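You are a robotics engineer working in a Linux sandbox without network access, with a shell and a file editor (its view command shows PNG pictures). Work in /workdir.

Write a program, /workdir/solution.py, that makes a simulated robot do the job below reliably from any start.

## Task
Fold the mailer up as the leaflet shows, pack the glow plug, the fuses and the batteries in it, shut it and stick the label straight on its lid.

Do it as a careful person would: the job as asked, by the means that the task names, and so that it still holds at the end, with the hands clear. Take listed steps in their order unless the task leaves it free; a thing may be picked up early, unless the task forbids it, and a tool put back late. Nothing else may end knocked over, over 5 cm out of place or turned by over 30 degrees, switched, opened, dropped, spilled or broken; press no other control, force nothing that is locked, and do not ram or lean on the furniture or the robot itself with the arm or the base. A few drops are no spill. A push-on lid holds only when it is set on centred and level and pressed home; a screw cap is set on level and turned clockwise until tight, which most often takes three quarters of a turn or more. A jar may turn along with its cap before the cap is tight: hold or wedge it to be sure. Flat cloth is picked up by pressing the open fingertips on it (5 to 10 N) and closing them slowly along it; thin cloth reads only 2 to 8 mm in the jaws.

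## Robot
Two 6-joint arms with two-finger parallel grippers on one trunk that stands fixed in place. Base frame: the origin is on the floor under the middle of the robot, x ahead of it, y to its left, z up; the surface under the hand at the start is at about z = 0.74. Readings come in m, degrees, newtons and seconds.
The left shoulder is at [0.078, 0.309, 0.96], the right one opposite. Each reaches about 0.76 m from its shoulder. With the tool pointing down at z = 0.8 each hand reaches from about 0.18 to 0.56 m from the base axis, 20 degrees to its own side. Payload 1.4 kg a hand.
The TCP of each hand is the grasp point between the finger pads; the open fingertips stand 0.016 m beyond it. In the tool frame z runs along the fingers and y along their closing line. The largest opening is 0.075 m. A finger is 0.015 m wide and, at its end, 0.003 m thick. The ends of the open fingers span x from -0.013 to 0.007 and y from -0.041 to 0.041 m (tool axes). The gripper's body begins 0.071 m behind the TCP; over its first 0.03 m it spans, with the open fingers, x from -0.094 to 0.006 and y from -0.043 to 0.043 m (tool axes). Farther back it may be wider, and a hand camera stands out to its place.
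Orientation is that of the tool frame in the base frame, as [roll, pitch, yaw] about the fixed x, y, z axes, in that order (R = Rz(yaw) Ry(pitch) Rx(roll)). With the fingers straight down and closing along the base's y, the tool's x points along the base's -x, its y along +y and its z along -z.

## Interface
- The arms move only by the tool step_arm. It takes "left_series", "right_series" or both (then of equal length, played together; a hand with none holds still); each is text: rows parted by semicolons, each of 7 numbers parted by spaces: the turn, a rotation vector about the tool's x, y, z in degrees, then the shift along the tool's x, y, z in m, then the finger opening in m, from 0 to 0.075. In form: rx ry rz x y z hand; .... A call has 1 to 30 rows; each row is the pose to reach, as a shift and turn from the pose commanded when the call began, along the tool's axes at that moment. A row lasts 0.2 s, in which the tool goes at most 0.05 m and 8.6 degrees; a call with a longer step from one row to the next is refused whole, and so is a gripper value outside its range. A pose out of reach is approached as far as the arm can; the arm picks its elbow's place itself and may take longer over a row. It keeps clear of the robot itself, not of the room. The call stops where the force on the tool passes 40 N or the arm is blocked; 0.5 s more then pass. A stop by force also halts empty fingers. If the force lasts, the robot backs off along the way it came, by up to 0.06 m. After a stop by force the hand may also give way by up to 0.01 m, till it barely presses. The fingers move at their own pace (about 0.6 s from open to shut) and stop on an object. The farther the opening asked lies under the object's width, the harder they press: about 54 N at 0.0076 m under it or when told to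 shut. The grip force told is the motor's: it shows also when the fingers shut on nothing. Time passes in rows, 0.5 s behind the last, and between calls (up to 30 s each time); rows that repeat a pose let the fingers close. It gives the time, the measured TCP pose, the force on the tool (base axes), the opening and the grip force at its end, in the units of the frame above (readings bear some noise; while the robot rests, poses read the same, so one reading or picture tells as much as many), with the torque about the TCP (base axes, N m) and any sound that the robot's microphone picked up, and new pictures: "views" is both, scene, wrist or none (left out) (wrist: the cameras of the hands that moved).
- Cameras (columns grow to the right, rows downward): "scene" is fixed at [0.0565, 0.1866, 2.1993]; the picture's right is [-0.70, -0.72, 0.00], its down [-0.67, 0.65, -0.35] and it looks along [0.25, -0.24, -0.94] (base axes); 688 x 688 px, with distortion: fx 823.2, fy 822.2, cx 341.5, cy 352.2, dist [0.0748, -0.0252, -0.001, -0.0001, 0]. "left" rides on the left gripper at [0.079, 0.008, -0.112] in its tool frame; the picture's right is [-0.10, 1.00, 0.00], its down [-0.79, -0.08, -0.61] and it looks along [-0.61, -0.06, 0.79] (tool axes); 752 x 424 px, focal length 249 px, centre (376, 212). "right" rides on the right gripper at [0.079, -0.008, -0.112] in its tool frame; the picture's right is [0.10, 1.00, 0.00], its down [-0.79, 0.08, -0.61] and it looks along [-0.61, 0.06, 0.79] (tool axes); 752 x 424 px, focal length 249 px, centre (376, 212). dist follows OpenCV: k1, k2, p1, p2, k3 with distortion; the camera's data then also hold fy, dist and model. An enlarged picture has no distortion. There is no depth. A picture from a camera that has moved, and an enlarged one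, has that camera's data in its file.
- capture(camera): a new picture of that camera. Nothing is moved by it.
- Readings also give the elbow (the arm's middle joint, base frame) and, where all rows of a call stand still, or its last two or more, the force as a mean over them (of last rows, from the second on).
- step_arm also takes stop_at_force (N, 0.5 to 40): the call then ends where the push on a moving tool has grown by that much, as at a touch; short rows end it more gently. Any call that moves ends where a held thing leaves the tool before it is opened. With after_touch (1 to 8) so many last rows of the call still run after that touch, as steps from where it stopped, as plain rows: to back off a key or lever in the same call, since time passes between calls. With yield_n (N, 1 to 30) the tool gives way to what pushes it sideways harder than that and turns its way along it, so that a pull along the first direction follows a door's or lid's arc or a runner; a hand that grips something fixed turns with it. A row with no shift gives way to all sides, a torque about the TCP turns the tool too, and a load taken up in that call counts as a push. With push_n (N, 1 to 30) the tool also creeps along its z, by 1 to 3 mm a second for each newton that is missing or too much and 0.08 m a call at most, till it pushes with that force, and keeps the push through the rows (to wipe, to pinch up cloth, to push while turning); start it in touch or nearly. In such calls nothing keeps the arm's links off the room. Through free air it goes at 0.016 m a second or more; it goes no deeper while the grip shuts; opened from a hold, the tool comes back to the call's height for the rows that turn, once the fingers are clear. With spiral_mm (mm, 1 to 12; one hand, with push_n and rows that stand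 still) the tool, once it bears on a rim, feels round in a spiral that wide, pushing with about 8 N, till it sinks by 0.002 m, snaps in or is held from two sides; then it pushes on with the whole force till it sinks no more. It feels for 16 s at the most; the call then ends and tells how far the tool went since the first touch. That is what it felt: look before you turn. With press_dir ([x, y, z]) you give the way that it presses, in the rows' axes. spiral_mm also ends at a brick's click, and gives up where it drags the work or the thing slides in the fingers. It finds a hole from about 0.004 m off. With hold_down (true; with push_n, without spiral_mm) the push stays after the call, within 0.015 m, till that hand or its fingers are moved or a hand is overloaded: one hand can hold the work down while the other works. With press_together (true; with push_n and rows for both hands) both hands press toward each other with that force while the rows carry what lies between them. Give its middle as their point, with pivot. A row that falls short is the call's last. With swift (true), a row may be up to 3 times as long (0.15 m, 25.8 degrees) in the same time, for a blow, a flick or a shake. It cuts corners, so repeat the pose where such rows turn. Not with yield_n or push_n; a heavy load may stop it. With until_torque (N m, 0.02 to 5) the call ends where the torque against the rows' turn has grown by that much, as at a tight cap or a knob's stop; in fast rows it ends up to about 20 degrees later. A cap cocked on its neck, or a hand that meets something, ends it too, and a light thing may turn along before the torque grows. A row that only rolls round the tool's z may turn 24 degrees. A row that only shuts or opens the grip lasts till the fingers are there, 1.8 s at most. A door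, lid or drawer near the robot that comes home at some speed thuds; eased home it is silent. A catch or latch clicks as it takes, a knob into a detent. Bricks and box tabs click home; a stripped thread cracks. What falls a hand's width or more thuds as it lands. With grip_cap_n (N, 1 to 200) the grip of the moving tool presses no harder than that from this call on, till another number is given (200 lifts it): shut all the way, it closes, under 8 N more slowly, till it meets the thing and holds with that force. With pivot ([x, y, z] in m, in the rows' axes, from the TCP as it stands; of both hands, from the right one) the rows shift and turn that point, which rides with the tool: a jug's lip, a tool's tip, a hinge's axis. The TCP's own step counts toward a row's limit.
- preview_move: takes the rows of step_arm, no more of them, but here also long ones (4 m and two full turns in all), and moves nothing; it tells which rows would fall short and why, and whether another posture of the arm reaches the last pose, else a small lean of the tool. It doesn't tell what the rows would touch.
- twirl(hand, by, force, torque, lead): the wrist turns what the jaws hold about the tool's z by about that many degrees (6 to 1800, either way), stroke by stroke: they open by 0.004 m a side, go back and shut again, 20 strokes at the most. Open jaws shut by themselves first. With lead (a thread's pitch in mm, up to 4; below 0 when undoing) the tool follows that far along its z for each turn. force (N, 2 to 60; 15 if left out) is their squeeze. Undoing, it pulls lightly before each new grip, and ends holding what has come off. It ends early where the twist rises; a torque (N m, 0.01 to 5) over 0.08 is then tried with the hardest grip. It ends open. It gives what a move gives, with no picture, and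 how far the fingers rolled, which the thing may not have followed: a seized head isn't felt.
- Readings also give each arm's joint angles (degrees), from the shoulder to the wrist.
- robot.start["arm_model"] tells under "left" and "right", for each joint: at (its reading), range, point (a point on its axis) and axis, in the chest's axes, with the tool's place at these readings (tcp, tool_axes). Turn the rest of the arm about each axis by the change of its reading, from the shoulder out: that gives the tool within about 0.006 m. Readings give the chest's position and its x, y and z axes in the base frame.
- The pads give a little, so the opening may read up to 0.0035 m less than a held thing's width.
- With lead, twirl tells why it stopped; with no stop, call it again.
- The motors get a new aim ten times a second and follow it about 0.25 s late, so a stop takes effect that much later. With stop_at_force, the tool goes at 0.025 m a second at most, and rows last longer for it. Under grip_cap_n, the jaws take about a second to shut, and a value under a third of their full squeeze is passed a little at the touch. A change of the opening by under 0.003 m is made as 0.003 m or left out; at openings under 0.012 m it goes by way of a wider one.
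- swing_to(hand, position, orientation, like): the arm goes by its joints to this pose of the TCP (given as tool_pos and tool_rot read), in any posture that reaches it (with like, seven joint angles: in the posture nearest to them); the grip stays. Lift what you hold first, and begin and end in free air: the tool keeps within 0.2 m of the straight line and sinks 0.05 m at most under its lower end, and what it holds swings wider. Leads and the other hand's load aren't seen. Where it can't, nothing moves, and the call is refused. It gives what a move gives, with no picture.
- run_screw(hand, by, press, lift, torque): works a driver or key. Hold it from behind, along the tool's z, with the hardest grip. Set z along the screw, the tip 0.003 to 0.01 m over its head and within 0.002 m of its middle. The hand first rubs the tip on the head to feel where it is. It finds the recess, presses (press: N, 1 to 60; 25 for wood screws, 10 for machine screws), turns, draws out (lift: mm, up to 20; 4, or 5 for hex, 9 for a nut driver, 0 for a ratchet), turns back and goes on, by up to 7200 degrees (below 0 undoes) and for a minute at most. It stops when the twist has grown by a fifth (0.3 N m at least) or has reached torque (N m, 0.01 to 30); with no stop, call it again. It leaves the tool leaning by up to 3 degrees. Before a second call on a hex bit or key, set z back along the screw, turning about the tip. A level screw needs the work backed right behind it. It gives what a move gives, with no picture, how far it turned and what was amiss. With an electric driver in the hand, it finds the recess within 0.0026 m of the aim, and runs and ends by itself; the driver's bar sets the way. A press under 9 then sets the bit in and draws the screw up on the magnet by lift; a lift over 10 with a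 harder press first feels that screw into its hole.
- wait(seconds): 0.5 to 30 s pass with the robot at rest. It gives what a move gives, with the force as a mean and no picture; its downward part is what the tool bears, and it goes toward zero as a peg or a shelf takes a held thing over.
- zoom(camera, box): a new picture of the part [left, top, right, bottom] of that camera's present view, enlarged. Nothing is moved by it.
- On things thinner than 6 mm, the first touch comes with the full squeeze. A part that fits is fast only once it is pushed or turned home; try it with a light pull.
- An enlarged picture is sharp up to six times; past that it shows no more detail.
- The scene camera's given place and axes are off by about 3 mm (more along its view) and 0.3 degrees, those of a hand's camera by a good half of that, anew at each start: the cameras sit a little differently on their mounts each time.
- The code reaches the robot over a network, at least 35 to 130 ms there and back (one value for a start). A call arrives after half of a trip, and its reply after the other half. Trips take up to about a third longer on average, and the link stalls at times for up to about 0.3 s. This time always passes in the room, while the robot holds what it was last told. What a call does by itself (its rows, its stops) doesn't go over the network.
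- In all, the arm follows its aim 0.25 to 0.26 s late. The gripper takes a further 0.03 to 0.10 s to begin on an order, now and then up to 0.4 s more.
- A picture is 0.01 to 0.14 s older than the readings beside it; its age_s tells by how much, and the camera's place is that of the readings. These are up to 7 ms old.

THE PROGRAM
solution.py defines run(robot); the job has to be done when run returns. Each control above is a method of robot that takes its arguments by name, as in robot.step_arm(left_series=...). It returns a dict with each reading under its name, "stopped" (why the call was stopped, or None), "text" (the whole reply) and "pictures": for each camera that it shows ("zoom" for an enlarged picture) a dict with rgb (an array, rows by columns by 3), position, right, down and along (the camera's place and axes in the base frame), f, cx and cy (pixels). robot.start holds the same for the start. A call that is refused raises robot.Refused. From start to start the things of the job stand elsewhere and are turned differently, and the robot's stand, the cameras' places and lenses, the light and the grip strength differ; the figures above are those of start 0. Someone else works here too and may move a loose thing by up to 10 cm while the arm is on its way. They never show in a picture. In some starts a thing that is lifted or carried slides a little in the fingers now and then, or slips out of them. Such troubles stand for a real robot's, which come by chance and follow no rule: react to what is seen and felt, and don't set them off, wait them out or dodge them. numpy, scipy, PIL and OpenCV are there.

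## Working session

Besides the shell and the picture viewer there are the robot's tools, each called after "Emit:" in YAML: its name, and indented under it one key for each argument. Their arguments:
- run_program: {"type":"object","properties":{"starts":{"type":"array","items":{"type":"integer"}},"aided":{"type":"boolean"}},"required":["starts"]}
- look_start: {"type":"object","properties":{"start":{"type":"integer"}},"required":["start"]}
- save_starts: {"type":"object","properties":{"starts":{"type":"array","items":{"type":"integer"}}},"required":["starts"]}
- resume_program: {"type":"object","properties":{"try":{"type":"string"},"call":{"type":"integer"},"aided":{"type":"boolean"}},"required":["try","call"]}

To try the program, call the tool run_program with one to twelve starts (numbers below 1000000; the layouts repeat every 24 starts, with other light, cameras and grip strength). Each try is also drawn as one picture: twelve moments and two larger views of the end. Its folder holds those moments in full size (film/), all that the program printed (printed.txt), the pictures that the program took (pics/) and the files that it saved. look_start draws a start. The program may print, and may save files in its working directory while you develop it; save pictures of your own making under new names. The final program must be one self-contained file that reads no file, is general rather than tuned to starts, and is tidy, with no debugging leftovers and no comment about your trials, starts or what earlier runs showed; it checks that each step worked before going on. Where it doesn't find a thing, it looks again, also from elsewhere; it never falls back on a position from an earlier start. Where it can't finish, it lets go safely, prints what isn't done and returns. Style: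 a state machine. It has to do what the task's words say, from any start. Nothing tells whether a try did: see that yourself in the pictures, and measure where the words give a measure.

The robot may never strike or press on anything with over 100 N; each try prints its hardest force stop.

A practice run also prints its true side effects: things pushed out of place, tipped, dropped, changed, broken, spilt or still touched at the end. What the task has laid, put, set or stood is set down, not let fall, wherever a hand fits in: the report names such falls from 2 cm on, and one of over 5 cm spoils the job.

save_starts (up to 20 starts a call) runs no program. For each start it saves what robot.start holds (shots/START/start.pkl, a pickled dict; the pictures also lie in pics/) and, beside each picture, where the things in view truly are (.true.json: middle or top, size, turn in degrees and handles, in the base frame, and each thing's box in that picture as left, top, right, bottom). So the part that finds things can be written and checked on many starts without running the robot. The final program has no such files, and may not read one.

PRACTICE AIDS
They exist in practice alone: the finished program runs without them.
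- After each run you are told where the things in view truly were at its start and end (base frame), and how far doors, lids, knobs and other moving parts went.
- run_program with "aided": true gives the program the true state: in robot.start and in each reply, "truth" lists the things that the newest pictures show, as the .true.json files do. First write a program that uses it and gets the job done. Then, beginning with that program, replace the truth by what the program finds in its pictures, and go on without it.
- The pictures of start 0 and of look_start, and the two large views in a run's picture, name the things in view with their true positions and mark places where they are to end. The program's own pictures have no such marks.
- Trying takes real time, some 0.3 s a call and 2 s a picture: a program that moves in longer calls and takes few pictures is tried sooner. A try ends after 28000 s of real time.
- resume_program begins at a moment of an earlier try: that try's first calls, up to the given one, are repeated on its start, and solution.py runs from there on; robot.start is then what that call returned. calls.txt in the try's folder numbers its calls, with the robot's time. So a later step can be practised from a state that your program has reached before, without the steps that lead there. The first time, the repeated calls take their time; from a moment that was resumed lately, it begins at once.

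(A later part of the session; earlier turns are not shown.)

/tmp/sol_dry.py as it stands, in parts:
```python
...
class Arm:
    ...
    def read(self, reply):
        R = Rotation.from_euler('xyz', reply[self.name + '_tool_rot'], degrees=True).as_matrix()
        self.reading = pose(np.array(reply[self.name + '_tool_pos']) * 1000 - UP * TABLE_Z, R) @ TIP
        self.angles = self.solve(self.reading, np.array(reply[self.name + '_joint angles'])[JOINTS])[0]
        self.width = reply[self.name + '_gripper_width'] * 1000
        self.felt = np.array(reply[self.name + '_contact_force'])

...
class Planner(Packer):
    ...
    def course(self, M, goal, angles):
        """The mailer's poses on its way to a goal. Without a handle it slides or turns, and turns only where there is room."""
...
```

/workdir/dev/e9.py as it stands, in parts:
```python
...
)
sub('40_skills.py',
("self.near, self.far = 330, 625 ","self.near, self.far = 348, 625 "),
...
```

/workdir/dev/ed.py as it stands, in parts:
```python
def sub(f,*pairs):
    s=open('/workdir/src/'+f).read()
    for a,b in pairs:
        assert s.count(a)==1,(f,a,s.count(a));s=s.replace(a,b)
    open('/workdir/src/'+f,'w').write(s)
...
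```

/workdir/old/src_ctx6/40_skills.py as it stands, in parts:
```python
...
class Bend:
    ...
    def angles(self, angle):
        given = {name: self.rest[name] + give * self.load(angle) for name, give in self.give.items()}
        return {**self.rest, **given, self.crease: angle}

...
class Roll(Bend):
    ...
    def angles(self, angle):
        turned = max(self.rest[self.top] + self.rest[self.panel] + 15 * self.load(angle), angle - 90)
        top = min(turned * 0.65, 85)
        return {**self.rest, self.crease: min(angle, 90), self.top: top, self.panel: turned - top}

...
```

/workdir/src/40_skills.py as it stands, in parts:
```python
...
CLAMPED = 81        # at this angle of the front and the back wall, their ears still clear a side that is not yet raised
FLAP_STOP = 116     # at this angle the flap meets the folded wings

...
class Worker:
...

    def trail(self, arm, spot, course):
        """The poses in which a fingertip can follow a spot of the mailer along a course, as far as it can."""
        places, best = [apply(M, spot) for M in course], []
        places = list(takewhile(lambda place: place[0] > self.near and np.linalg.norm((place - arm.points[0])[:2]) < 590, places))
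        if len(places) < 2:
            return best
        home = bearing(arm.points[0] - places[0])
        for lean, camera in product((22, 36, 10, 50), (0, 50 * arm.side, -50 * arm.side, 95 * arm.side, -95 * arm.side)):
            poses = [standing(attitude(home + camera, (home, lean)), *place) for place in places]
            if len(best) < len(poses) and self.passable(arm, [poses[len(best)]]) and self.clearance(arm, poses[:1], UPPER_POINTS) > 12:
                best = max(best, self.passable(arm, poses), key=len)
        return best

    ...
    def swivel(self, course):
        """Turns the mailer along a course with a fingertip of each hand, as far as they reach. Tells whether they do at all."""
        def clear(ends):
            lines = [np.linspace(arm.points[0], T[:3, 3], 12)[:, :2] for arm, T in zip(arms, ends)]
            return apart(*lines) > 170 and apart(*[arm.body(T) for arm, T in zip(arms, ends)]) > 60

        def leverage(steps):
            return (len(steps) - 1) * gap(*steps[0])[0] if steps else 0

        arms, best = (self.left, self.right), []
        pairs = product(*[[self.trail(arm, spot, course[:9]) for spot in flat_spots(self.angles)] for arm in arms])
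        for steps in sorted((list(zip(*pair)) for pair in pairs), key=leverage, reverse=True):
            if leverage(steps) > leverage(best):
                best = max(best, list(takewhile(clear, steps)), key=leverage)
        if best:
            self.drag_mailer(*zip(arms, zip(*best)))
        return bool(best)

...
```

```bash
cd /workdir && python3 - <<'E'
import sys; sys.path.insert(0,'dev')
from ed import sub
sub('40_skills.py',("def trail(self, arm, spot, course):","def trail(self, arm, spot, course, leans=LEANS):"),
("product((22, 36, 10, 50), (0, 50 * arm.side","product(leans, (0, 50 * arm.side"),
("""        pairs = product(*[[self.trail(arm, spot, course[:9]) for spot""","""        leans = LEANS[1::2] if self.angles['lid'] > 45 else LEANS       # on the shut lid, upright hands would meet
        pairs = product(*[[self.trail(arm, spot, course[:9], leans) for spot"""),
("""FLAP_STOP = 116 ""","""LEANS = 22, 36, 10, 50      # those of a hand that drags the mailer, the best first
FLAP_STOP = 116 """))
s=open('src/40_skills.py').read()
a="LEANS = 22, 36, 10, 50      # those of a hand that drags the mailer, the best first\n"
b=[l for l in s.splitlines(True) if l.startswith('FLAP_STOP')][0]
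s=s.replace(a+b,b+a).replace("leans = LEANS[1::2] if","leans = (36, 50) if")
open('src/40_skills.py','w').write(s)
E
sed -n 3,11p src/40_skills.py; python3 dev/mk.py x9c.py && bash dev/dryall.sh 216 238 2>&1 | tail; for n in 216 238; do echo == $n; grep -A40 "shut_lid" /tmp/dry/start$n/log.txt | grep -v "^ *[0-9.]* *spot" | cut -c1-260 | tail -22; done
```

```text
# ---------------------------------------------------------------- skills

HOLD = 22           # the force with which a hand holds the mailer down
DRAG = 10           # that with which a fingertip bears on what it drags
CLAMPED = 81        # at this angle of the front and the back wall, their ears still clear a side that is not yet raised
FLAP_STOP = 116     # at this angle the flap meets the folded wings
LEANS = 22, 36, 10, 50      # those of a hand that drags the mailer, the best first


== 216
710.8 label plan 23.6 (180, 0, 56) [ 425. -130.] -86.0
710.8 move [419.9 -18.4] -86.0 -> [ 425. -130.] -86.0
713.2 tracks ('right', array([0., 0.]), array([419.9, -18.4]), array([ 425., -130.]), 7, -142, 22)
717.8 landed (array([-0., -0., -0.]), array([-0.3,  0.2, -0.3]))
721.0 hauled [ 423.9 -107.7  -86. ] 
722.8 -- move_mailer | @424,-108,-86 c486
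722.8 label plan 27.2 (180, 0, 56) [ 425. -130.] -86.0
722.8 move [ 423.9 -107.7] -86.0 -> [ 425. -130.] -86.0
724.2 tracks ('right', array([0., 0.]), array([ 423.9, -107.7]), array([ 425., -130.]), 2, -152, 22)
728.6 landed (array([-0., -0., -0.]), array([-0.3,  0.2, -0.3]))
729.8 hauled [ 424.7 -125.5  -86. ] 
731.6 -- move_mailer | @425,-126,-86 c495
731.6 label plan 28.1 (180, 0, 56) [ 424.7 -125.5] -86.0
740.6 ('astride', array([  0. , -19. ,   3.8]), 54.0, None)
744.0 ('taken', array([ -0. , -24.1,   6.8]), 14.0, None)
745.6 ('shut', array([ -0., -28.,   1.]), 3, None)
749.2 peeled 3 ('peeled', array([ -0., -70., 101.]), 3, None)
749.2 -- peel_label | @425,-126,-86 c510
749.2 -- check_label | @425,-126,-86 c512
767.2 -- lay_label | @425,-126,-86 c525
782.8 -- smooth_label | @425,-126,-86 c534
786.2 -- finish > done | @425,-126,-86 c536
== 238
675.2 move [419.9 -18.3] -86.0 -> [ 425. -130.] -86.0
677.6 tracks ('right', array([0., 0.]), array([419.9, -18.3]), array([ 425., -130.]), 7, -142, 22)
682.2 landed (array([0., 0., 0.]), array([-0.1,  0.7,  0.5]))
685.4 hauled [ 424.  -107.7  -86. ] 
687.2 -- move_mailer | @424,-108,-86 c473
687.2 label plan 27.2 (180, 0, 56) [ 425. -130.] -86.0
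687.2 move [ 424.  -107.7] -86.0 -> [ 425. -130.] -86.0
688.6 tracks ('right', array([0., 0.]), array([ 424. , -107.7]), array([ 425., -130.]), 2, -152, 22)
693.0 landed (array([0., 0., 0.]), array([-0.1,  0.7,  0.5]))
694.2 hauled [ 424.8 -125.5  -86. ] 
696.0 -- move_mailer | @425,-126,-86 c482
696.0 label plan 28.1 (180, 0, 56) [ 424.8 -125.5] -86.0
704.8 ('astride', array([  0. , -19. ,   3.8]), 54.0, None)
708.2 ('taken', array([ -0. , -24.1,   6.8]), 14.0, None)
709.8 ('shut', array([ -0., -28.,   1.]), 3, None)
713.4 peeled 3 ('peeled', array([ -0., -70., 101.]), 3, None)
713.4 -- peel_label | @425,-126,-86 c497
713.4 -- check_label | @425,-126,-86 c499
728.6    !hands 12 row 0/11
731.4 -- lay_label | @425,-126,-86 c512
747.0 -- smooth_label | @425,-126,-86 c521
750.4 -- finish > done | @425,-126,-86 c523
```

```bash
cd /workdir && grep -A12 "shut_lid" /tmp/dry/start216/log.txt | cut -c1-280 | head -12; grep -h '!hands' runs/138_*/log.txt | awk '{print $3}' | sort -n | uniq -c | tr '\n' ' '; echo; for f in runs/138_*/log.txt; do grep -A8 "check_label\|-- peel_label" $f | grep '!hands'; done; grep -n "def hull" -A6 dev/over.py >/dev/null
```

```text
701.4 -- shut_lid | li=88 fl=90 @420,-10,-98 c470
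701.4 label plan 6.8 (180, 0, 56) [425. -90.] -83.0
701.4 move [420. -10.] -98.0 -> [420. -10.] -83.0
701.4 tracks ('left', array([-87.,   0.]), array([432.1,  76.2]), array([409.3,  65.9]), 4, 149, 36) ('right', array([87.,  0.]), array([407.9, -96.2]), array([ 430.5, -106.8]), 4, -150, 36)
707.0 landed (array([ 0.3, -0.1,  0.2]), array([ 0.4,  0.2, -0.8])) (array([-0., -0., -0.]), array([-0.3,  0.2, -0.3]))
709.0 hauled [419.9 -18.4 -86. ] 
710.8 -- move_mailer | @420,-18,-86 c477
710.8 label plan 23.6 (180, 0, 56) [ 425. -130.] -86.0
710.8 move [419.9 -18.4] -86.0 -> [ 425. -130.] -86.0
713.2 tracks ('right', array([0., 0.]), array([419.9, -18.4]), array([ 425., -130.]), 7, -142, 22)
717.8 landed (array([-0., -0., -0.]), array([-0.3,  0.2, -0.3]))
721.0 hauled [ 423.9 -107.7  -86. ] 
      3 6       1 8       2 10       4 11       5 12       4 13       3 14       4 15       1 16       4 17       4 18       5 19       8 20      10 21       5 22       5 23       1 24 
1358.1    !hands 11 row 1/11
1145.5    !hands 21 row 1/11
1749.2    !hands 20 row 1/12
1572.3    !hands 17 row 1/11
```

Emit:
run_program:
  starts: [216,236,238,260,221,217,218,219]
  aided: true

```text
start 216: the program ran to its end; ended at 1430 s after 949 calls; force stops 0; side effects: none; picture: runs/142_start216/film.png
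truly, at the start (base frame, m): mailer middle [0.489, -0.136, 0.741], turned -125.0 degrees; glow plug middle [0.439, 0.194, 0.749], turned -45.0 degrees; mailer inside top [0.493, -0.139, 0.743], turned -125.0 degrees; fuses middle [0.422, 0.079, 0.748], turned 117.0 degrees; batteries middle [0.548, 0.236, 0.748], turned -57.0 degrees; label middle [0.449, -0.469, 0.815], turned -60.0 degrees; mailer right front ear middle [0.355, -0.182, 0.741], turned to -0.0 degrees (shut 90.0, open 0.0); mailer right outer wall middle [0.419, -0.237, 0.741], turned to -0.0 degrees (shut 90.0, open 0.0); mailer right wall top middle [0.401, -0.263, 0.741], turned to 0.0 degrees (shut 90.0, open 0.0); mailer right inner wall middle [0.382, -0.289, 0.741], turned to 0.0 degrees (shut 90.0, open 0.0); mailer front wall middle [0.42, -0.087, 0.741], turned to 0.0 degrees (shut 90.0, open 0.0); mailer right back ear middle [0.493, -0.279, 0.741], turned to 0.0 degrees (shut 90.0, open 0.0); mailer back wall middle [0.56, -0.185, 0.741], turned to -0.0 degrees (shut 90.0, open 0.0); mailer left front ear middle [0.486, 0.006, 0.741], turned to -0.0 degrees (shut 90.0, open 0.0); mailer right lid wing middle [0.57, -0.319, 0.741], turned to 0.0 degrees (shut 90.0, open 0.0); mailer left outer wall middle [0.56, -0.036, 0.741], turned to -0.0 degrees (shut 90.0, open 0.0)
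truly, at the end (base frame, m): mailer middle [0.438, -0.103, 0.741], turned -84.0 degrees; label middle [0.432, -0.106, 0.799], turned -84.0 degrees; label feeder middle [0.484, -0.448, 0.777], turned -60.0 degrees; mailer left wall top middle [0.429, -0.013, 0.799], turned to 92.7 degrees (shut 90.0, open 0.0); mailer right wall top middle [0.448, -0.192, 0.8], turned to 82.3 degrees (shut 90.0, open 0.0); mailer left outer wall middle [0.429, -0.01, 0.771], turned to 89.5 degrees (shut 90.0, open 0.0); mailer left inner wall middle [0.43, -0.017, 0.771], turned to 86.6 degrees (shut 90.0, open 0.0); mailer left lid wing middle [0.431, -0.024, 0.776], turned to 99.1 degrees (shut 90.0, open 0.0); mailer right outer wall middle [0.448, -0.196, 0.771], turned to 89.6 degrees (shut 90.0, open 0.0); mailer right inner wall middle [0.447, -0.189, 0.772], turned to 96.9 degrees (shut 90.0, open 0.0); mailer front wall middle [0.382, -0.109, 0.77], turned to 89.4 degrees (shut 90.0, open 0.0); mailer lid middle [0.439, -0.103, 0.797], turned to 91.5 degrees (shut 90.0, open 0.0)
truly, parts that move: mailer right front ear turns from 90 (shut) to 0 (open) degrees: -0 at the start, -6.5 to 172 on the way, 89.7 at the end; mailer right outer wall turns from 90 (shut) to 0 (open) degrees: -0 at the start, -0 to 91.1 on the way, 89.6 at the end; mailer right wall top turns from 90 (shut) to 0 (open) degrees: 0 at the start, 0 to 99.1 on the way, 82.3 at the end; mailer right inner wall turns from 90 (shut) to 0 (open) degrees: 0 at the start, -0.6 to 109.3 on the way, 96.9 at the end; mailer front wall turns from 90 (shut) to 0 (open) degrees: 0 at the start, 0 to 137.9 on the way, 89.4 at the end; mailer right back ear turns from 90 (shut) to 0 (open) degrees: 0 at the start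, 0 to 138.4 on the way, 89.5 at the end; mailer back wall turns from 90 (shut) to 0 (open) degrees: -0 at the start, -0 to 133.6 on the way, 91 at the end; mailer left front ear turns from 90 (shut) to 0 (open) degrees: -0 at the start, -6.5 to 165 on the way, 89.5 at the end

start 236: the program ran to its end; ended at 1536 s after 997 calls; force stops 0; side effects: none; picture: runs/142_start236/film.png
truly, at the start (base frame, m): mailer middle [0.43, 0.029, 0.741], turned 169.0 degrees; glow plug middle [0.342, 0.237, 0.749], turned 74.0 degrees; mailer inside top [0.43, 0.025, 0.743], turned 169.0 degrees; fuses middle [0.62, 0.158, 0.748], turned -116.0 degrees; batteries middle [0.474, 0.239, 0.748], turned -46.0 degrees; label middle [0.425, -0.518, 0.815], turned -54.0 degrees; mailer right front ear middle [0.333, 0.133, 0.741], turned to -0.0 degrees (shut 90.0, open 0.0); mailer front wall middle [0.446, 0.112, 0.741], turned to 0.0 degrees (shut 90.0, open 0.0); mailer right outer wall middle [0.31, 0.052, 0.741], turned to -0.0 degrees (shut 90.0, open 0.0); mailer right wall top middle [0.278, 0.058, 0.741], turned to -0.0 degrees (shut 90.0, open 0.0); mailer right inner wall middle [0.247, 0.064, 0.741], turned to -0.0 degrees (shut 90.0, open 0.0); mailer right back ear middle [0.302, -0.032, 0.741], turned to 0.0 degrees (shut 90.0, open 0.0); mailer right lid wing middle [0.297, -0.119, 0.741], turned to 0.0 degrees (shut 90.0, open 0.0); mailer back wall middle [0.414, -0.056, 0.741], turned to -0.0 degrees (shut 90.0, open 0.0); mailer lid middle [0.398, -0.138, 0.741], turned to -0.0 degrees (shut 90.0, open 0.0); mailer left front ear middle [0.559, 0.09, 0.741], turned to -0.0 degrees (shut 90.0, open 0.0)
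truly, at the end (base frame, m): mailer middle [0.429, -0.101, 0.741], turned -84.0 degrees; label middle [0.423, -0.101, 0.799], turned -83.0 degrees; label feeder middle [0.459, -0.494, 0.777], turned -54.0 degrees; mailer left wall top middle [0.419, -0.011, 0.799], turned to 92.9 degrees (shut 90.0, open 0.0); mailer right wall top middle [0.439, -0.19, 0.8], turned to 89.4 degrees (shut 90.0, open 0.0); mailer left outer wall middle [0.418, -0.008, 0.771], turned to 89.5 degrees (shut 90.0, open 0.0); mailer left inner wall middle [0.419, -0.015, 0.771], turned to 86.4 degrees (shut 90.0, open 0.0); mailer left lid wing middle [0.421, -0.022, 0.776], turned to 99.4 degrees (shut 90.0, open 0.0); mailer right outer wall middle [0.439, -0.194, 0.771], turned to 89.5 degrees (shut 90.0, open 0.0); mailer right inner wall middle [0.439, -0.186, 0.771], turned to 89.9 degrees (shut 90.0, open 0.0); mailer front wall middle [0.372, -0.107, 0.77], turned to 89.4 degrees (shut 90.0, open 0.0); mailer tuck flap middle [0.375, -0.107, 0.769], turned to 88.0 degrees (shut 90.0, open 0.0); mailer lid middle [0.429, -0.101, 0.797], turned to 91.5 degrees (shut 90.0, open 0.0); mailer back wall middle [0.485, -0.094, 0.771], turned to 90.9 degrees (shut 90.0, open 0.0)
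truly, parts that move: mailer right front ear turns from 90 (shut) to 0 (open) degrees: -0 at the start, -6.5 to 99.2 on the way, 89.5 at the end; mailer front wall turns from 90 (shut) to 0 (open) degrees: 0 at the start, 0 to 138 on the way, 89.4 at the end; mailer right outer wall turns from 90 (shut) to 0 (open) degrees: -0 at the start, -0 to 90.5 on the way, 89.5 at the end; mailer right wall top turns from 90 (shut) to 0 (open) degrees: -0 at the start, -0 to 99.5 on the way, 89.4 at the end; mailer right inner wall turns from 90 (shut) to 0 (open) degrees: -0 at the start, -1.6 to 104.7 on the way, 89.9 at the end; mailer right back ear turns from 90 (shut) to 0 (open) degrees: 0 at the start, 0 to 141.4 on the way, 89.5 at the end; mailer right lid wing turns from 90 (shut) to 0 (open) degrees: 0 at the start, 0 to 172 on the way, 98.8 at the end; mailer back wall turns from 90 (shut) to 0 (open) degrees: -0 at the start, -0 to 132.9 on the way, 90.9 at the end

start 238: the program ran to its end; ended at 1365 s after 883 calls; force stops 0; side effects: none; picture: runs/142_start238/film.png
truly, at the start (base frame, m): mailer middle [0.377, -0.014, 0.741], turned -98.0 degrees; glow plug middle [0.358, 0.307, 0.749], turned 74.0 degrees; mailer inside top [0.381, -0.014, 0.743], turned -98.0 degrees; fuses middle [0.653, 0.159, 0.748], turned 16.0 degrees; batteries middle [0.53, 0.199, 0.748], turned 45.0 degrees; label middle [0.433, -0.455, 0.815], turned -56.0 degrees; mailer right front ear middle [0.277, -0.115, 0.741], turned to -0.0 degrees (shut 90.0, open 0.0); mailer right outer wall middle [0.359, -0.135, 0.741], turned to -0.0 degrees (shut 90.0, open 0.0); mailer right wall top middle [0.354, -0.167, 0.741], turned to 0.0 degrees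 (shut 90.0, open 0.0); mailer right inner wall middle [0.35, -0.198, 0.741], turned to 0.0 degrees (shut 90.0, open 0.0); mailer front wall middle [0.292, -0.001, 0.741], turned to 0.0 degrees (shut 90.0, open 0.0); mailer right back ear middle [0.443, -0.14, 0.741], turned to 0.0 degrees (shut 90.0, open 0.0); mailer back wall middle [0.462, -0.026, 0.741], turned to -0.0 degrees (shut 90.0, open 0.0); mailer right lid wing middle [0.53, -0.141, 0.741], turned to 0.0 degrees (shut 90.0, open 0.0); mailer left front ear middle [0.31, 0.112, 0.741], turned to -0.0 degrees (shut 90.0, open 0.0); mailer left outer wall middle [0.395, 0.108, 0.741], turned to -0.0 degrees (shut 90.0, open 0.0)
truly, at the end (base frame, m): mailer middle [0.427, -0.083, 0.741], turned -82.0 degrees; label middle [0.427, -0.084, 0.799], turned -81.0 degrees; label feeder middle [0.467, -0.432, 0.777], turned -56.0 degrees; mailer left wall top middle [0.414, 0.006, 0.8], turned to 88.7 degrees (shut 90.0, open 0.0); mailer right wall top middle [0.441, -0.172, 0.8], turned to 88.2 degrees (shut 90.0, open 0.0); mailer left outer wall middle [0.414, 0.009, 0.771], turned to 89.5 degrees (shut 90.0, open 0.0); mailer left inner wall middle [0.415, 0.002, 0.771], turned to 90.6 degrees (shut 90.0, open 0.0); mailer left lid wing middle [0.417, -0.006, 0.776], turned to 100.0 degrees (shut 90.0, open 0.0); mailer right outer wall middle [0.441, -0.176, 0.771], turned to 89.5 degrees (shut 90.0, open 0.0); mailer right inner wall middle [0.44, -0.169, 0.771], turned to 91.1 degrees (shut 90.0, open 0.0); mailer front wall middle [0.371, -0.092, 0.77], turned to 89.4 degrees (shut 90.0, open 0.0); mailer tuck flap middle [0.374, -0.091, 0.769], turned to 88.0 degrees (shut 90.0, open 0.0); mailer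 lid middle [0.428, -0.083, 0.797], turned to 91.5 degrees (shut 90.0, open 0.0); mailer back wall middle [0.483, -0.075, 0.771], turned to 90.9 degrees (shut 90.0, open 0.0)
truly, parts that move: mailer right front ear turns from 90 (shut) to 0 (open) degrees: -0 at the start, -3.9 to 158.9 on the way, 89.5 at the end; mailer right outer wall turns from 90 (shut) to 0 (open) degrees: -0 at the start, -0 to 90.5 on the way, 89.5 at the end; mailer right wall top turns from 90 (shut) to 0 (open) degrees: 0 at the start, -0.1 to 99.1 on the way, 88.2 at the end; mailer right inner wall turns from 90 (shut) to 0 (open) degrees: 0 at the start, -1.3 to 105 on the way, 91.1 at the end; mailer front wall turns from 90 (shut) to 0 (open) degrees: 0 at the start, 0 to 136.6 on the way, 89.4 at the end; mailer right back ear turns from 90 (shut) to 0 (open) degrees: 0 at the start, 0 to 142.1 on the way, 89.5 at the end; mailer back wall turns from 90 (shut) to 0 (open) degrees: -0 at the start, -0 to 132.8 on the way, 90.9 at the end; mailer right lid wing turns from 90 (shut) to 0 (open) degrees: 0 at the start, 0 to 172 on the way, 99 at the end

start 260: the program ran to its end; ended at 1476 s after 1010 calls; force stops 0; side effects: none; picture: runs/142_start260/film.png
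truly, at the start (base frame, m): mailer middle [0.43, 0.029, 0.741], turned 169.0 degrees; glow plug middle [0.342, 0.237, 0.749], turned 74.0 degrees; mailer inside top [0.43, 0.025, 0.743], turned 169.0 degrees; fuses middle [0.62, 0.158, 0.748], turned -116.0 degrees; batteries middle [0.474, 0.239, 0.748], turned -46.0 degrees; label middle [0.425, -0.517, 0.815], turned -54.0 degrees; mailer right lid wing middle [0.297, -0.119, 0.741], turned to 0.0 degrees (shut 90.0, open 0.0); mailer right back ear middle [0.302, -0.032, 0.741], turned to 0.0 degrees (shut 90.0, open 0.0); mailer lid middle [0.399, -0.138, 0.741], turned to -0.0 degrees (shut 90.0, open 0.0); mailer back wall middle [0.414, -0.055, 0.741], turned to -0.0 degrees (shut 90.0, open 0.0); mailer right outer wall middle [0.31, 0.052, 0.741], turned to -0.0 degrees (shut 90.0, open 0.0); mailer right front ear middle [0.333, 0.133, 0.741], turned to -0.0 degrees (shut 90.0, open 0.0); mailer tuck flap middle [0.383, -0.217, 0.741], turned to -0.0 degrees (shut 90.0, open 0.0); mailer right wall top middle [0.278, 0.058, 0.741], turned to -0.0 degrees (shut 90.0, open 0.0); mailer right inner wall middle [0.247, 0.064, 0.741], turned to -0.0 degrees (shut 90.0, open 0.0); mailer left lid wing middle [0.5, -0.158, 0.741], turned to 0.0 degrees (shut 90.0, open 0.0)
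truly, at the end (base frame, m): mailer middle [0.423, -0.152, 0.741], turned -93.0 degrees; label middle [0.418, -0.153, 0.799], turned -93.0 degrees; label feeder middle [0.459, -0.494, 0.777], turned -54.0 degrees; mailer right wall top middle [0.418, -0.242, 0.8], turned to 80.8 degrees (shut 90.0, open 0.0); mailer left wall top middle [0.427, -0.062, 0.799], turned to 92.9 degrees (shut 90.0, open 0.0); mailer right outer wall middle [0.418, -0.245, 0.771], turned to 89.6 degrees (shut 90.0, open 0.0); mailer right inner wall middle [0.418, -0.238, 0.772], turned to 98.4 degrees (shut 90.0, open 0.0); mailer left outer wall middle [0.427, -0.059, 0.771], turned to 89.5 degrees (shut 90.0, open 0.0); mailer left inner wall middle [0.427, -0.066, 0.771], turned to 86.3 degrees (shut 90.0, open 0.0); mailer left lid wing middle [0.427, -0.073, 0.776], turned to 99.1 degrees (shut 90.0, open 0.0); mailer front wall middle [0.366, -0.149, 0.77], turned to 89.4 degrees (shut 90.0, open 0.0); mailer tuck flap middle [0.369, -0.149, 0.769], turned to 88.0 degrees (shut 90.0, open 0.0); mailer lid middle [0.423, -0.152, 0.797], turned to 91.5 degrees (shut 90.0, open 0.0); mailer back wall middle [0.479, -0.155, 0.771], turned to 90.9 degrees (shut 90.0, open 0.0)
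truly, parts that move: mailer right lid wing turns from 90 (shut) to 0 (open) degrees: 0 at the start, 0 to 171.3 on the way, 98.1 at the end; mailer right back ear turns from 90 (shut) to 0 (open) degrees: 0 at the start, 0 to 140.4 on the way, 89.5 at the end; mailer lid turns from 90 (shut) to 0 (open) degrees: -0 at the start, -9.2 to 91.5 on the way, 91.5 at the end; mailer back wall turns from 90 (shut) to 0 (open) degrees: -0 at the start, -0 to 133.7 on the way, 90.9 at the end; mailer right outer wall turns from 90 (shut) to 0 (open) degrees: -0 at the start, -0 to 90.5 on the way, 89.6 at the end; mailer right front ear turns from 90 (shut) to 0 (open) degrees: -0 at the start, -5.7 to 161.2 on the way, 89.5 at the end; mailer tuck flap turns from 90 (shut) to 0 (open) degrees: -0 at the start, -0 to 116.4 on the way, 88 at the end; mailer right wall top turns from 90 (shut) to 0 (open) degrees: -0 at the start, -0 to 99.3 on the way, 80.8 at the end

start 221: the program ran to its end; ended at 1397 s after 932 calls; force stops 0; side effects: none; picture: runs/142_start221/film.png
truly, at the start (base frame, m): mailer middle [0.384, -0.03, 0.741], turned -87.0 degrees; glow plug middle [0.316, 0.297, 0.749], turned -17.0 degrees; mailer inside top [0.388, -0.03, 0.743], turned -87.0 degrees; fuses middle [0.569, 0.198, 0.748], turned -48.0 degrees; batteries middle [0.426, 0.321, 0.748], turned -30.0 degrees; label middle [0.498, -0.377, 0.815], turned -55.0 degrees; mailer left inner wall middle [0.373, 0.156, 0.741], turned to 0.0 degrees (shut 90.0, open 0.0); mailer right front ear middle [0.306, -0.149, 0.741], turned to -0.0 degrees (shut 90.0, open 0.0); mailer front wall middle [0.298, -0.035, 0.741], turned to 0.0 degrees (shut 90.0,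 open 0.0); mailer left wall top middle [0.375, 0.125, 0.741], turned to 0.0 degrees (shut 90.0, open 0.0); mailer right outer wall middle [0.391, -0.152, 0.741], turned to -0.0 degrees (shut 90.0, open 0.0); mailer left outer wall middle [0.376, 0.092, 0.741], turned to -0.0 degrees (shut 90.0, open 0.0); mailer right wall top middle [0.392, -0.185, 0.741], turned to 0.0 degrees (shut 90.0, open 0.0); mailer left front ear middle [0.293, 0.08, 0.741], turned to -0.0 degrees (shut 90.0, open 0.0); mailer right inner wall middle [0.394, -0.216, 0.741], turned to 0.0 degrees (shut 90.0, open 0.0); mailer left back ear middle [0.461, 0.09, 0.741], turned to 0.0 degrees (shut 90.0, open 0.0)
truly, at the end (base frame, m): label middle [0.406, -0.011, 0.799], turned -86.0 degrees; mailer left wall top middle [0.407, 0.082, 0.799], turned to 92.7 degrees (shut 90.0, open 0.0); mailer right wall top middle [0.414, -0.098, 0.8], turned to 81.2 degrees (shut 90.0, open 0.0); mailer left outer wall middle [0.407, 0.086, 0.771], turned to 89.5 degrees (shut 90.0, open 0.0); label feeder middle [0.531, -0.354, 0.777], turned -55.0 degrees; mailer left inner wall middle [0.407, 0.078, 0.771], turned to 86.6 degrees (shut 90.0, open 0.0); mailer right outer wall middle [0.414, -0.101, 0.771], turned to 89.6 degrees (shut 90.0, open 0.0); mailer left lid wing middle [0.408, 0.07, 0.776], turned to 100.1 degrees (shut 90.0, open 0.0); mailer right inner wall middle [0.414, -0.094, 0.772], turned to 98.0 degrees (shut 90.0, open 0.0); mailer lid middle [0.411, -0.008, 0.797], turned to 91.5 degrees (shut 90.0, open 0.0); mailer front wall middle [0.354, -0.01, 0.77], turned to 89.4 degrees (shut 90.0, open 0.0); mailer back wall middle [0.466, -0.006, 0.771], turned to 90.9 degrees (shut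 90.0, open 0.0)
truly, parts that move: mailer left inner wall turns from 90 (shut) to 0 (open) degrees: 0 at the start, -1.6 to 108.3 on the way, 86.6 at the end; mailer right front ear turns from 90 (shut) to 0 (open) degrees: -0 at the start, -6.4 to 154.1 on the way, 89.5 at the end; mailer front wall turns from 90 (shut) to 0 (open) degrees: 0 at the start, 0 to 137.9 on the way, 89.4 at the end; mailer left wall top turns from 90 (shut) to 0 (open) degrees: 0 at the start, 0 to 99.6 on the way, 92.7 at the end; mailer right outer wall turns from 90 (shut) to 0 (open) degrees: -0 at the start, -0.4 to 90.8 on the way, 89.6 at the end; mailer left outer wall turns from 90 (shut) to 0 (open) degrees: -0 at the start, -0 to 90.5 on the way, 89.5 at the end; mailer right wall top turns from 90 (shut) to 0 (open) degrees: 0 at the start, 0 to 99.3 on the way, 81.2 at the end; mailer left front ear turns from 90 (shut) to 0 (open) degrees: -0 at the start, -6.4 to 156.4 on the way, 89.5 at the end

start 217: the program ran to its end; ended at 1395 s after 959 calls; force stops 1, the hardest at 40 N; side effects: none; picture: runs/142_start217/film.png
truly, at the start (base frame, m): mailer middle [0.558, 0.131, 0.741], turned 53.0 degrees; glow plug middle [0.566, 0.414, 0.749], turned 141.0 degrees; mailer inside top [0.554, 0.133, 0.743], turned 53.0 degrees; fuses middle [0.433, 0.421, 0.748], turned 69.0 degrees; batteries middle [0.298, 0.352, 0.748], turned 57.0 degrees; label middle [0.406, -0.225, 0.815], turned -120.0 degrees; mailer left inner wall middle [0.446, -0.018, 0.741], turned to 0.0 degrees (shut 90.0, open 0.0); mailer left back ear middle [0.421, 0.089, 0.741], turned to 0.0 degrees (shut 90.0, open 0.0); mailer left lid wing middle [0.359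, 0.15, 0.741], turned to 0.0 degrees (shut 90.0, open 0.0); mailer left wall top middle [0.465, 0.007, 0.741], turned to 0.0 degrees (shut 90.0, open 0.0); mailer tuck flap middle [0.358, 0.281, 0.741], turned to -0.0 degrees (shut 90.0, open 0.0); mailer left outer wall middle [0.484, 0.033, 0.741], turned to -0.0 degrees (shut 90.0, open 0.0); mailer lid middle [0.422, 0.233, 0.741], turned to -0.0 degrees (shut 90.0, open 0.0); label feeder middle [0.441, -0.245, 0.777], turned -120.0 degrees; mailer left front ear middle [0.556, -0.011, 0.741], turned to -0.0 degrees (shut 90.0, open 0.0); mailer back wall middle [0.489, 0.182, 0.741], turned to -0.0 degrees (shut 90.0, open 0.0)
truly, at the end (base frame, m): label middle [0.421, -0.017, 0.799], turned -87.0 degrees; label feeder middle [0.441, -0.245, 0.777], turned -120.0 degrees; mailer left wall top middle [0.413, 0.078, 0.799], turned to 92.7 degrees (shut 90.0, open 0.0); mailer right wall top middle [0.42, -0.102, 0.8], turned to 82.4 degrees (shut 90.0, open 0.0); mailer left outer wall middle [0.413, 0.081, 0.771], turned to 89.5 degrees (shut 90.0, open 0.0); mailer right outer wall middle [0.42, -0.105, 0.771], turned to 89.6 degrees (shut 90.0, open 0.0); mailer left inner wall middle [0.413, 0.074, 0.771], turned to 86.6 degrees (shut 90.0, open 0.0); mailer right inner wall middle [0.42, -0.098, 0.772], turned to 96.8 degrees (shut 90.0, open 0.0); mailer left lid wing middle [0.414, 0.066, 0.776], turned to 100.0 degrees (shut 90.0, open 0.0); mailer front wall middle [0.36, -0.014, 0.77], turned to 89.4 degrees (shut 90.0, open 0.0); mailer tuck flap middle [0.363, -0.014, 0.769], turned to 88.0 degrees (shut 90.0, open 0.0); mailer lid middle [0.417, -0.012, 0.797], turned to 91.5 degrees (shut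 90.0, open 0.0); mailer back wall middle [0.472, -0.01, 0.771], turned to 90.9 degrees (shut 90.0, open 0.0)
truly, parts that move: mailer left inner wall turns from 90 (shut) to 0 (open) degrees: 0 at the start, -0.7 to 111.1 on the way, 86.6 at the end; mailer left back ear turns from 90 (shut) to 0 (open) degrees: 0 at the start, 0 to 141.4 on the way, 89.5 at the end; mailer left lid wing turns from 90 (shut) to 0 (open) degrees: 0 at the start, 0 to 172 on the way, 100 at the end; mailer left wall top turns from 90 (shut) to 0 (open) degrees: 0 at the start, 0 to 99.4 on the way, 92.7 at the end; mailer tuck flap turns from 90 (shut) to 0 (open) degrees: -0 at the start, -0 to 114.9 on the way, 88 at the end; mailer left outer wall turns from 90 (shut) to 0 (open) degrees: -0 at the start, -0 to 90.5 on the way, 89.5 at the end; mailer lid turns from 90 (shut) to 0 (open) degrees: -0 at the start, -11.8 to 91.5 on the way, 91.5 at the end; mailer left front ear turns from 90 (shut) to 0 (open) degrees: -0 at the start, -3.1 to 165.1 on the way, 89.5 at the end

start 218: the program ran to its end; ended at 1170 s after 732 calls; force stops 0; side effects: none; picture: runs/142_start218/film.png
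truly, at the start (base frame, m): mailer middle [0.394, -0.058, 0.741], turned 161.0 degrees; glow plug middle [0.403, 0.253, 0.749], turned 15.0 degrees; mailer inside top [0.393, -0.062, 0.743], turned 161.0 degrees; fuses middle [0.613, 0.18, 0.748], turned -26.0 degrees; batteries middle [0.492, 0.097, 0.748], turned 112.0 degrees; label middle [0.308, -0.466, 0.815], turned -89.0 degrees; mailer lid middle [0.338, -0.218, 0.741], turned to -0.0 degrees (shut 90.0, open 0.0); mailer back wall middle [0.366, -0.139, 0.741], turned to -0.0 degrees (shut 90.0, open 0.0); mailer right lid wing middle [0.24, -0.185, 0.741], turned to 0.0 degrees (shut 90.0, open 0.0); mailer left lid wing middle [0.435, -0.253, 0.741], turned to 0.0 degrees (shut 90.0, open 0.0); mailer tuck flap middle [0.311, -0.294, 0.741], turned to -0.0 degrees (shut 90.0, open 0.0); mailer right back ear middle [0.258, -0.1, 0.741], turned to 0.0 degrees (shut 90.0, open 0.0); mailer left back ear middle [0.474, -0.176, 0.741], turned to 0.0 degrees (shut 90.0, open 0.0); mailer right outer wall middle [0.278, -0.018, 0.741], turned to -0.0 degrees (shut 90.0, open 0.0); mailer left outer wall middle [0.51, -0.099, 0.741], turned to -0.0 degrees (shut 90.0, open 0.0); mailer right wall top middle [0.248, -0.007, 0.741], turned to 0.0 degrees (shut 90.0, open 0.0)
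truly, at the end (base frame, m): mailer middle [0.44, 0.058, 0.741], turned -82.0 degrees; glow plug middle [0.383, 0.508, 0.749], turned 16.0 degrees; mailer inside top [0.444, 0.059, 0.743], turned -82.0 degrees; fuses middle [0.582, 0.375, 0.748], turned -24.0 degrees; batteries middle [0.511, 0.426, 0.748], turned 114.0 degrees; label middle [0.308, -0.466, 0.815], turned -89.0 degrees; mailer left inner wall middle [0.413, 0.242, 0.747], turned to -1.3 degrees (shut 90.0, open 0.0); label feeder middle [0.349, -0.465, 0.777], turned -89.0 degrees; mailer right wall top middle [0.459, -0.069, 0.791], turned to 50.6 degrees (shut 90.0, open 0.0); mailer left wall top middle [0.417, 0.211, 0.742], turned to 8.8 degrees (shut 90.0, open 0.0); mailer right inner wall middle [0.455, -0.041, 0.801], turned to 61.9 degrees (shut 90.0, open 0.0); mailer right front ear middle [0.418, -0.039, 0.773], turned to 84.6 degrees (shut 90.0, open 0.0); mailer left front ear middle [0.391, 0.137, 0.773], turned to 99.5 degrees (shut 90.0, open 0.0); mailer left outer wall middle [0.422, 0.179, 0.742], turned to 0.3 degrees (shut 90.0, open 0.0); mailer right outer wall middle [0.457, -0.052, 0.765], turned to 52.0 degrees (shut 90.0, open 0.0); mailer left lid wing middle [0.516, 0.174, 0.85], turned to 0.4 degrees (shut 90.0, open 0.0)
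truly, parts that move: mailer lid turns from 90 (shut) to 0 (open) degrees: -0 at the start, -3.2 to 12.9 on the way, -0.9 at the end; mailer back wall turns from 90 (shut) to 0 (open) degrees: -0 at the start, -0 to 132.5 on the way, 86.2 at the end; mailer right lid wing turns from 90 (shut) to 0 (open) degrees: 0 at the start, -1.5 to 0.1 on the way, -1.3 at the end; mailer left lid wing turns from 90 (shut) to 0 (open) degrees: 0 at the start, 0 to 0.4 on the way, 0.4 at the end; mailer tuck flap turns from 90 (shut) to 0 (open) degrees: -0 at the start, -0 to 67.4 on the way, 24.4 at the end; mailer right back ear turns from 90 (shut) to 0 (open) degrees: 0 at the start, 0 to 145 on the way, 82.9 at the end; mailer left back ear turns from 90 (shut) to 0 (open) degrees: 0 at the start, 0 to 149 on the way, 85.3 at the end; mailer right outer wall turns from 90 (shut) to 0 (open) degrees: -0 at the start, -0 to 90.5 on the way, 52 at the end

start 219: the program ran to its end; ended at 1329 s after 861 calls; force stops 0; side effects: none; picture: runs/142_start219/film.png
truly, at the start (base frame, m): mailer middle [0.463, 0.122, 0.741], turned -92.0 degrees; glow plug middle [0.383, 0.494, 0.749], turned -162.0 degrees; mailer inside top [0.467, 0.122, 0.743], turned -92.0 degrees; fuses middle [0.605, 0.341, 0.748], turned -20.0 degrees; batteries middle [0.557, 0.425, 0.748], turned 69.0 degrees; label middle [0.534, -0.277, 0.815], turned -101.0 degrees; mailer right front ear middle [0.375, 0.01, 0.741], turned to -0.0 degrees (shut 90.0, open 0.0); mailer left front ear middle [0.382, 0.24, 0.741], turned to -0.0 degrees (shut 90.0, open 0.0); mailer left inner wall middle [0.468, 0.309, 0.741], turned to 0.0 degrees (shut 90.0, open 0.0); mailer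 front wall middle [0.377, 0.125, 0.741], turned to 0.0 degrees (shut 90.0, open 0.0); mailer left wall top middle [0.467, 0.277, 0.741], turned to 0.0 degrees (shut 90.0, open 0.0); mailer right outer wall middle [0.459, 0.0, 0.741], turned to -0.0 degrees (shut 90.0, open 0.0); mailer right wall top middle [0.458, -0.032, 0.741], turned to 0.0 degrees (shut 90.0, open 0.0); mailer left outer wall middle [0.466, 0.245, 0.741], turned to -0.0 degrees (shut 90.0, open 0.0); mailer right inner wall middle [0.457, -0.064, 0.741], turned to 0.0 degrees (shut 90.0, open 0.0); mailer left back ear middle [0.55, 0.235, 0.741], turned to 0.0 degrees (shut 90.0, open 0.0)
truly, at the end (base frame, m): label middle [0.424, -0.017, 0.799], turned -91.0 degrees; mailer right wall top middle [0.418, -0.105, 0.8], turned to 80.5 degrees (shut 90.0, open 0.0); mailer left wall top middle [0.423, 0.075, 0.8], turned to 87.6 degrees (shut 90.0, open 0.0); mailer right outer wall middle [0.418, -0.108, 0.771], turned to 89.6 degrees (shut 90.0, open 0.0); mailer left outer wall middle [0.423, 0.079, 0.771], turned to 89.5 degrees (shut 90.0, open 0.0); mailer right inner wall middle [0.418, -0.101, 0.772], turned to 98.7 degrees (shut 90.0, open 0.0); mailer left inner wall middle [0.423, 0.072, 0.771], turned to 91.7 degrees (shut 90.0, open 0.0); mailer left lid wing middle [0.423, 0.064, 0.776], turned to 99.1 degrees (shut 90.0, open 0.0); label feeder middle [0.574, -0.285, 0.777], turned -101.0 degrees; mailer front wall middle [0.364, -0.013, 0.77], turned to 89.4 degrees (shut 90.0, open 0.0); mailer tuck flap middle [0.367, -0.013, 0.769], turned to 88.0 degrees (shut 90.0, open 0.0); mailer lid middle [0.421, -0.015, 0.797], turned to 91.5 degrees (shut 90.0, open 0.0); mailer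 back wall middle [0.476, -0.016, 0.771], turned to 90.9 degrees (shut 90.0, open 0.0)
truly, parts that move: mailer right front ear turns from 90 (shut) to 0 (open) degrees: -0 at the start, -5.6 to 153.7 on the way, 89.5 at the end; mailer left front ear turns from 90 (shut) to 0 (open) degrees: -0 at the start, -5.6 to 166.4 on the way, 89.5 at the end; mailer left inner wall turns from 90 (shut) to 0 (open) degrees: 0 at the start, -1.2 to 107.9 on the way, 91.7 at the end; mailer front wall turns from 90 (shut) to 0 (open) degrees: 0 at the start, 0 to 137.5 on the way, 89.4 at the end; mailer left wall top turns from 90 (shut) to 0 (open) degrees: 0 at the start, 0 to 99.4 on the way, 87.6 at the end; mailer right outer wall turns from 90 (shut) to 0 (open) degrees: -0 at the start, -0 to 90.5 on the way, 89.6 at the end; mailer right wall top turns from 90 (shut) to 0 (open) degrees: 0 at the start, 0 to 96.7 on the way, 80.5 at the end; mailer left outer wall turns from 90 (shut) to 0 (open) degrees: -0 at the start, -0.1 to 90.5 on the way, 89.5 at the end
```

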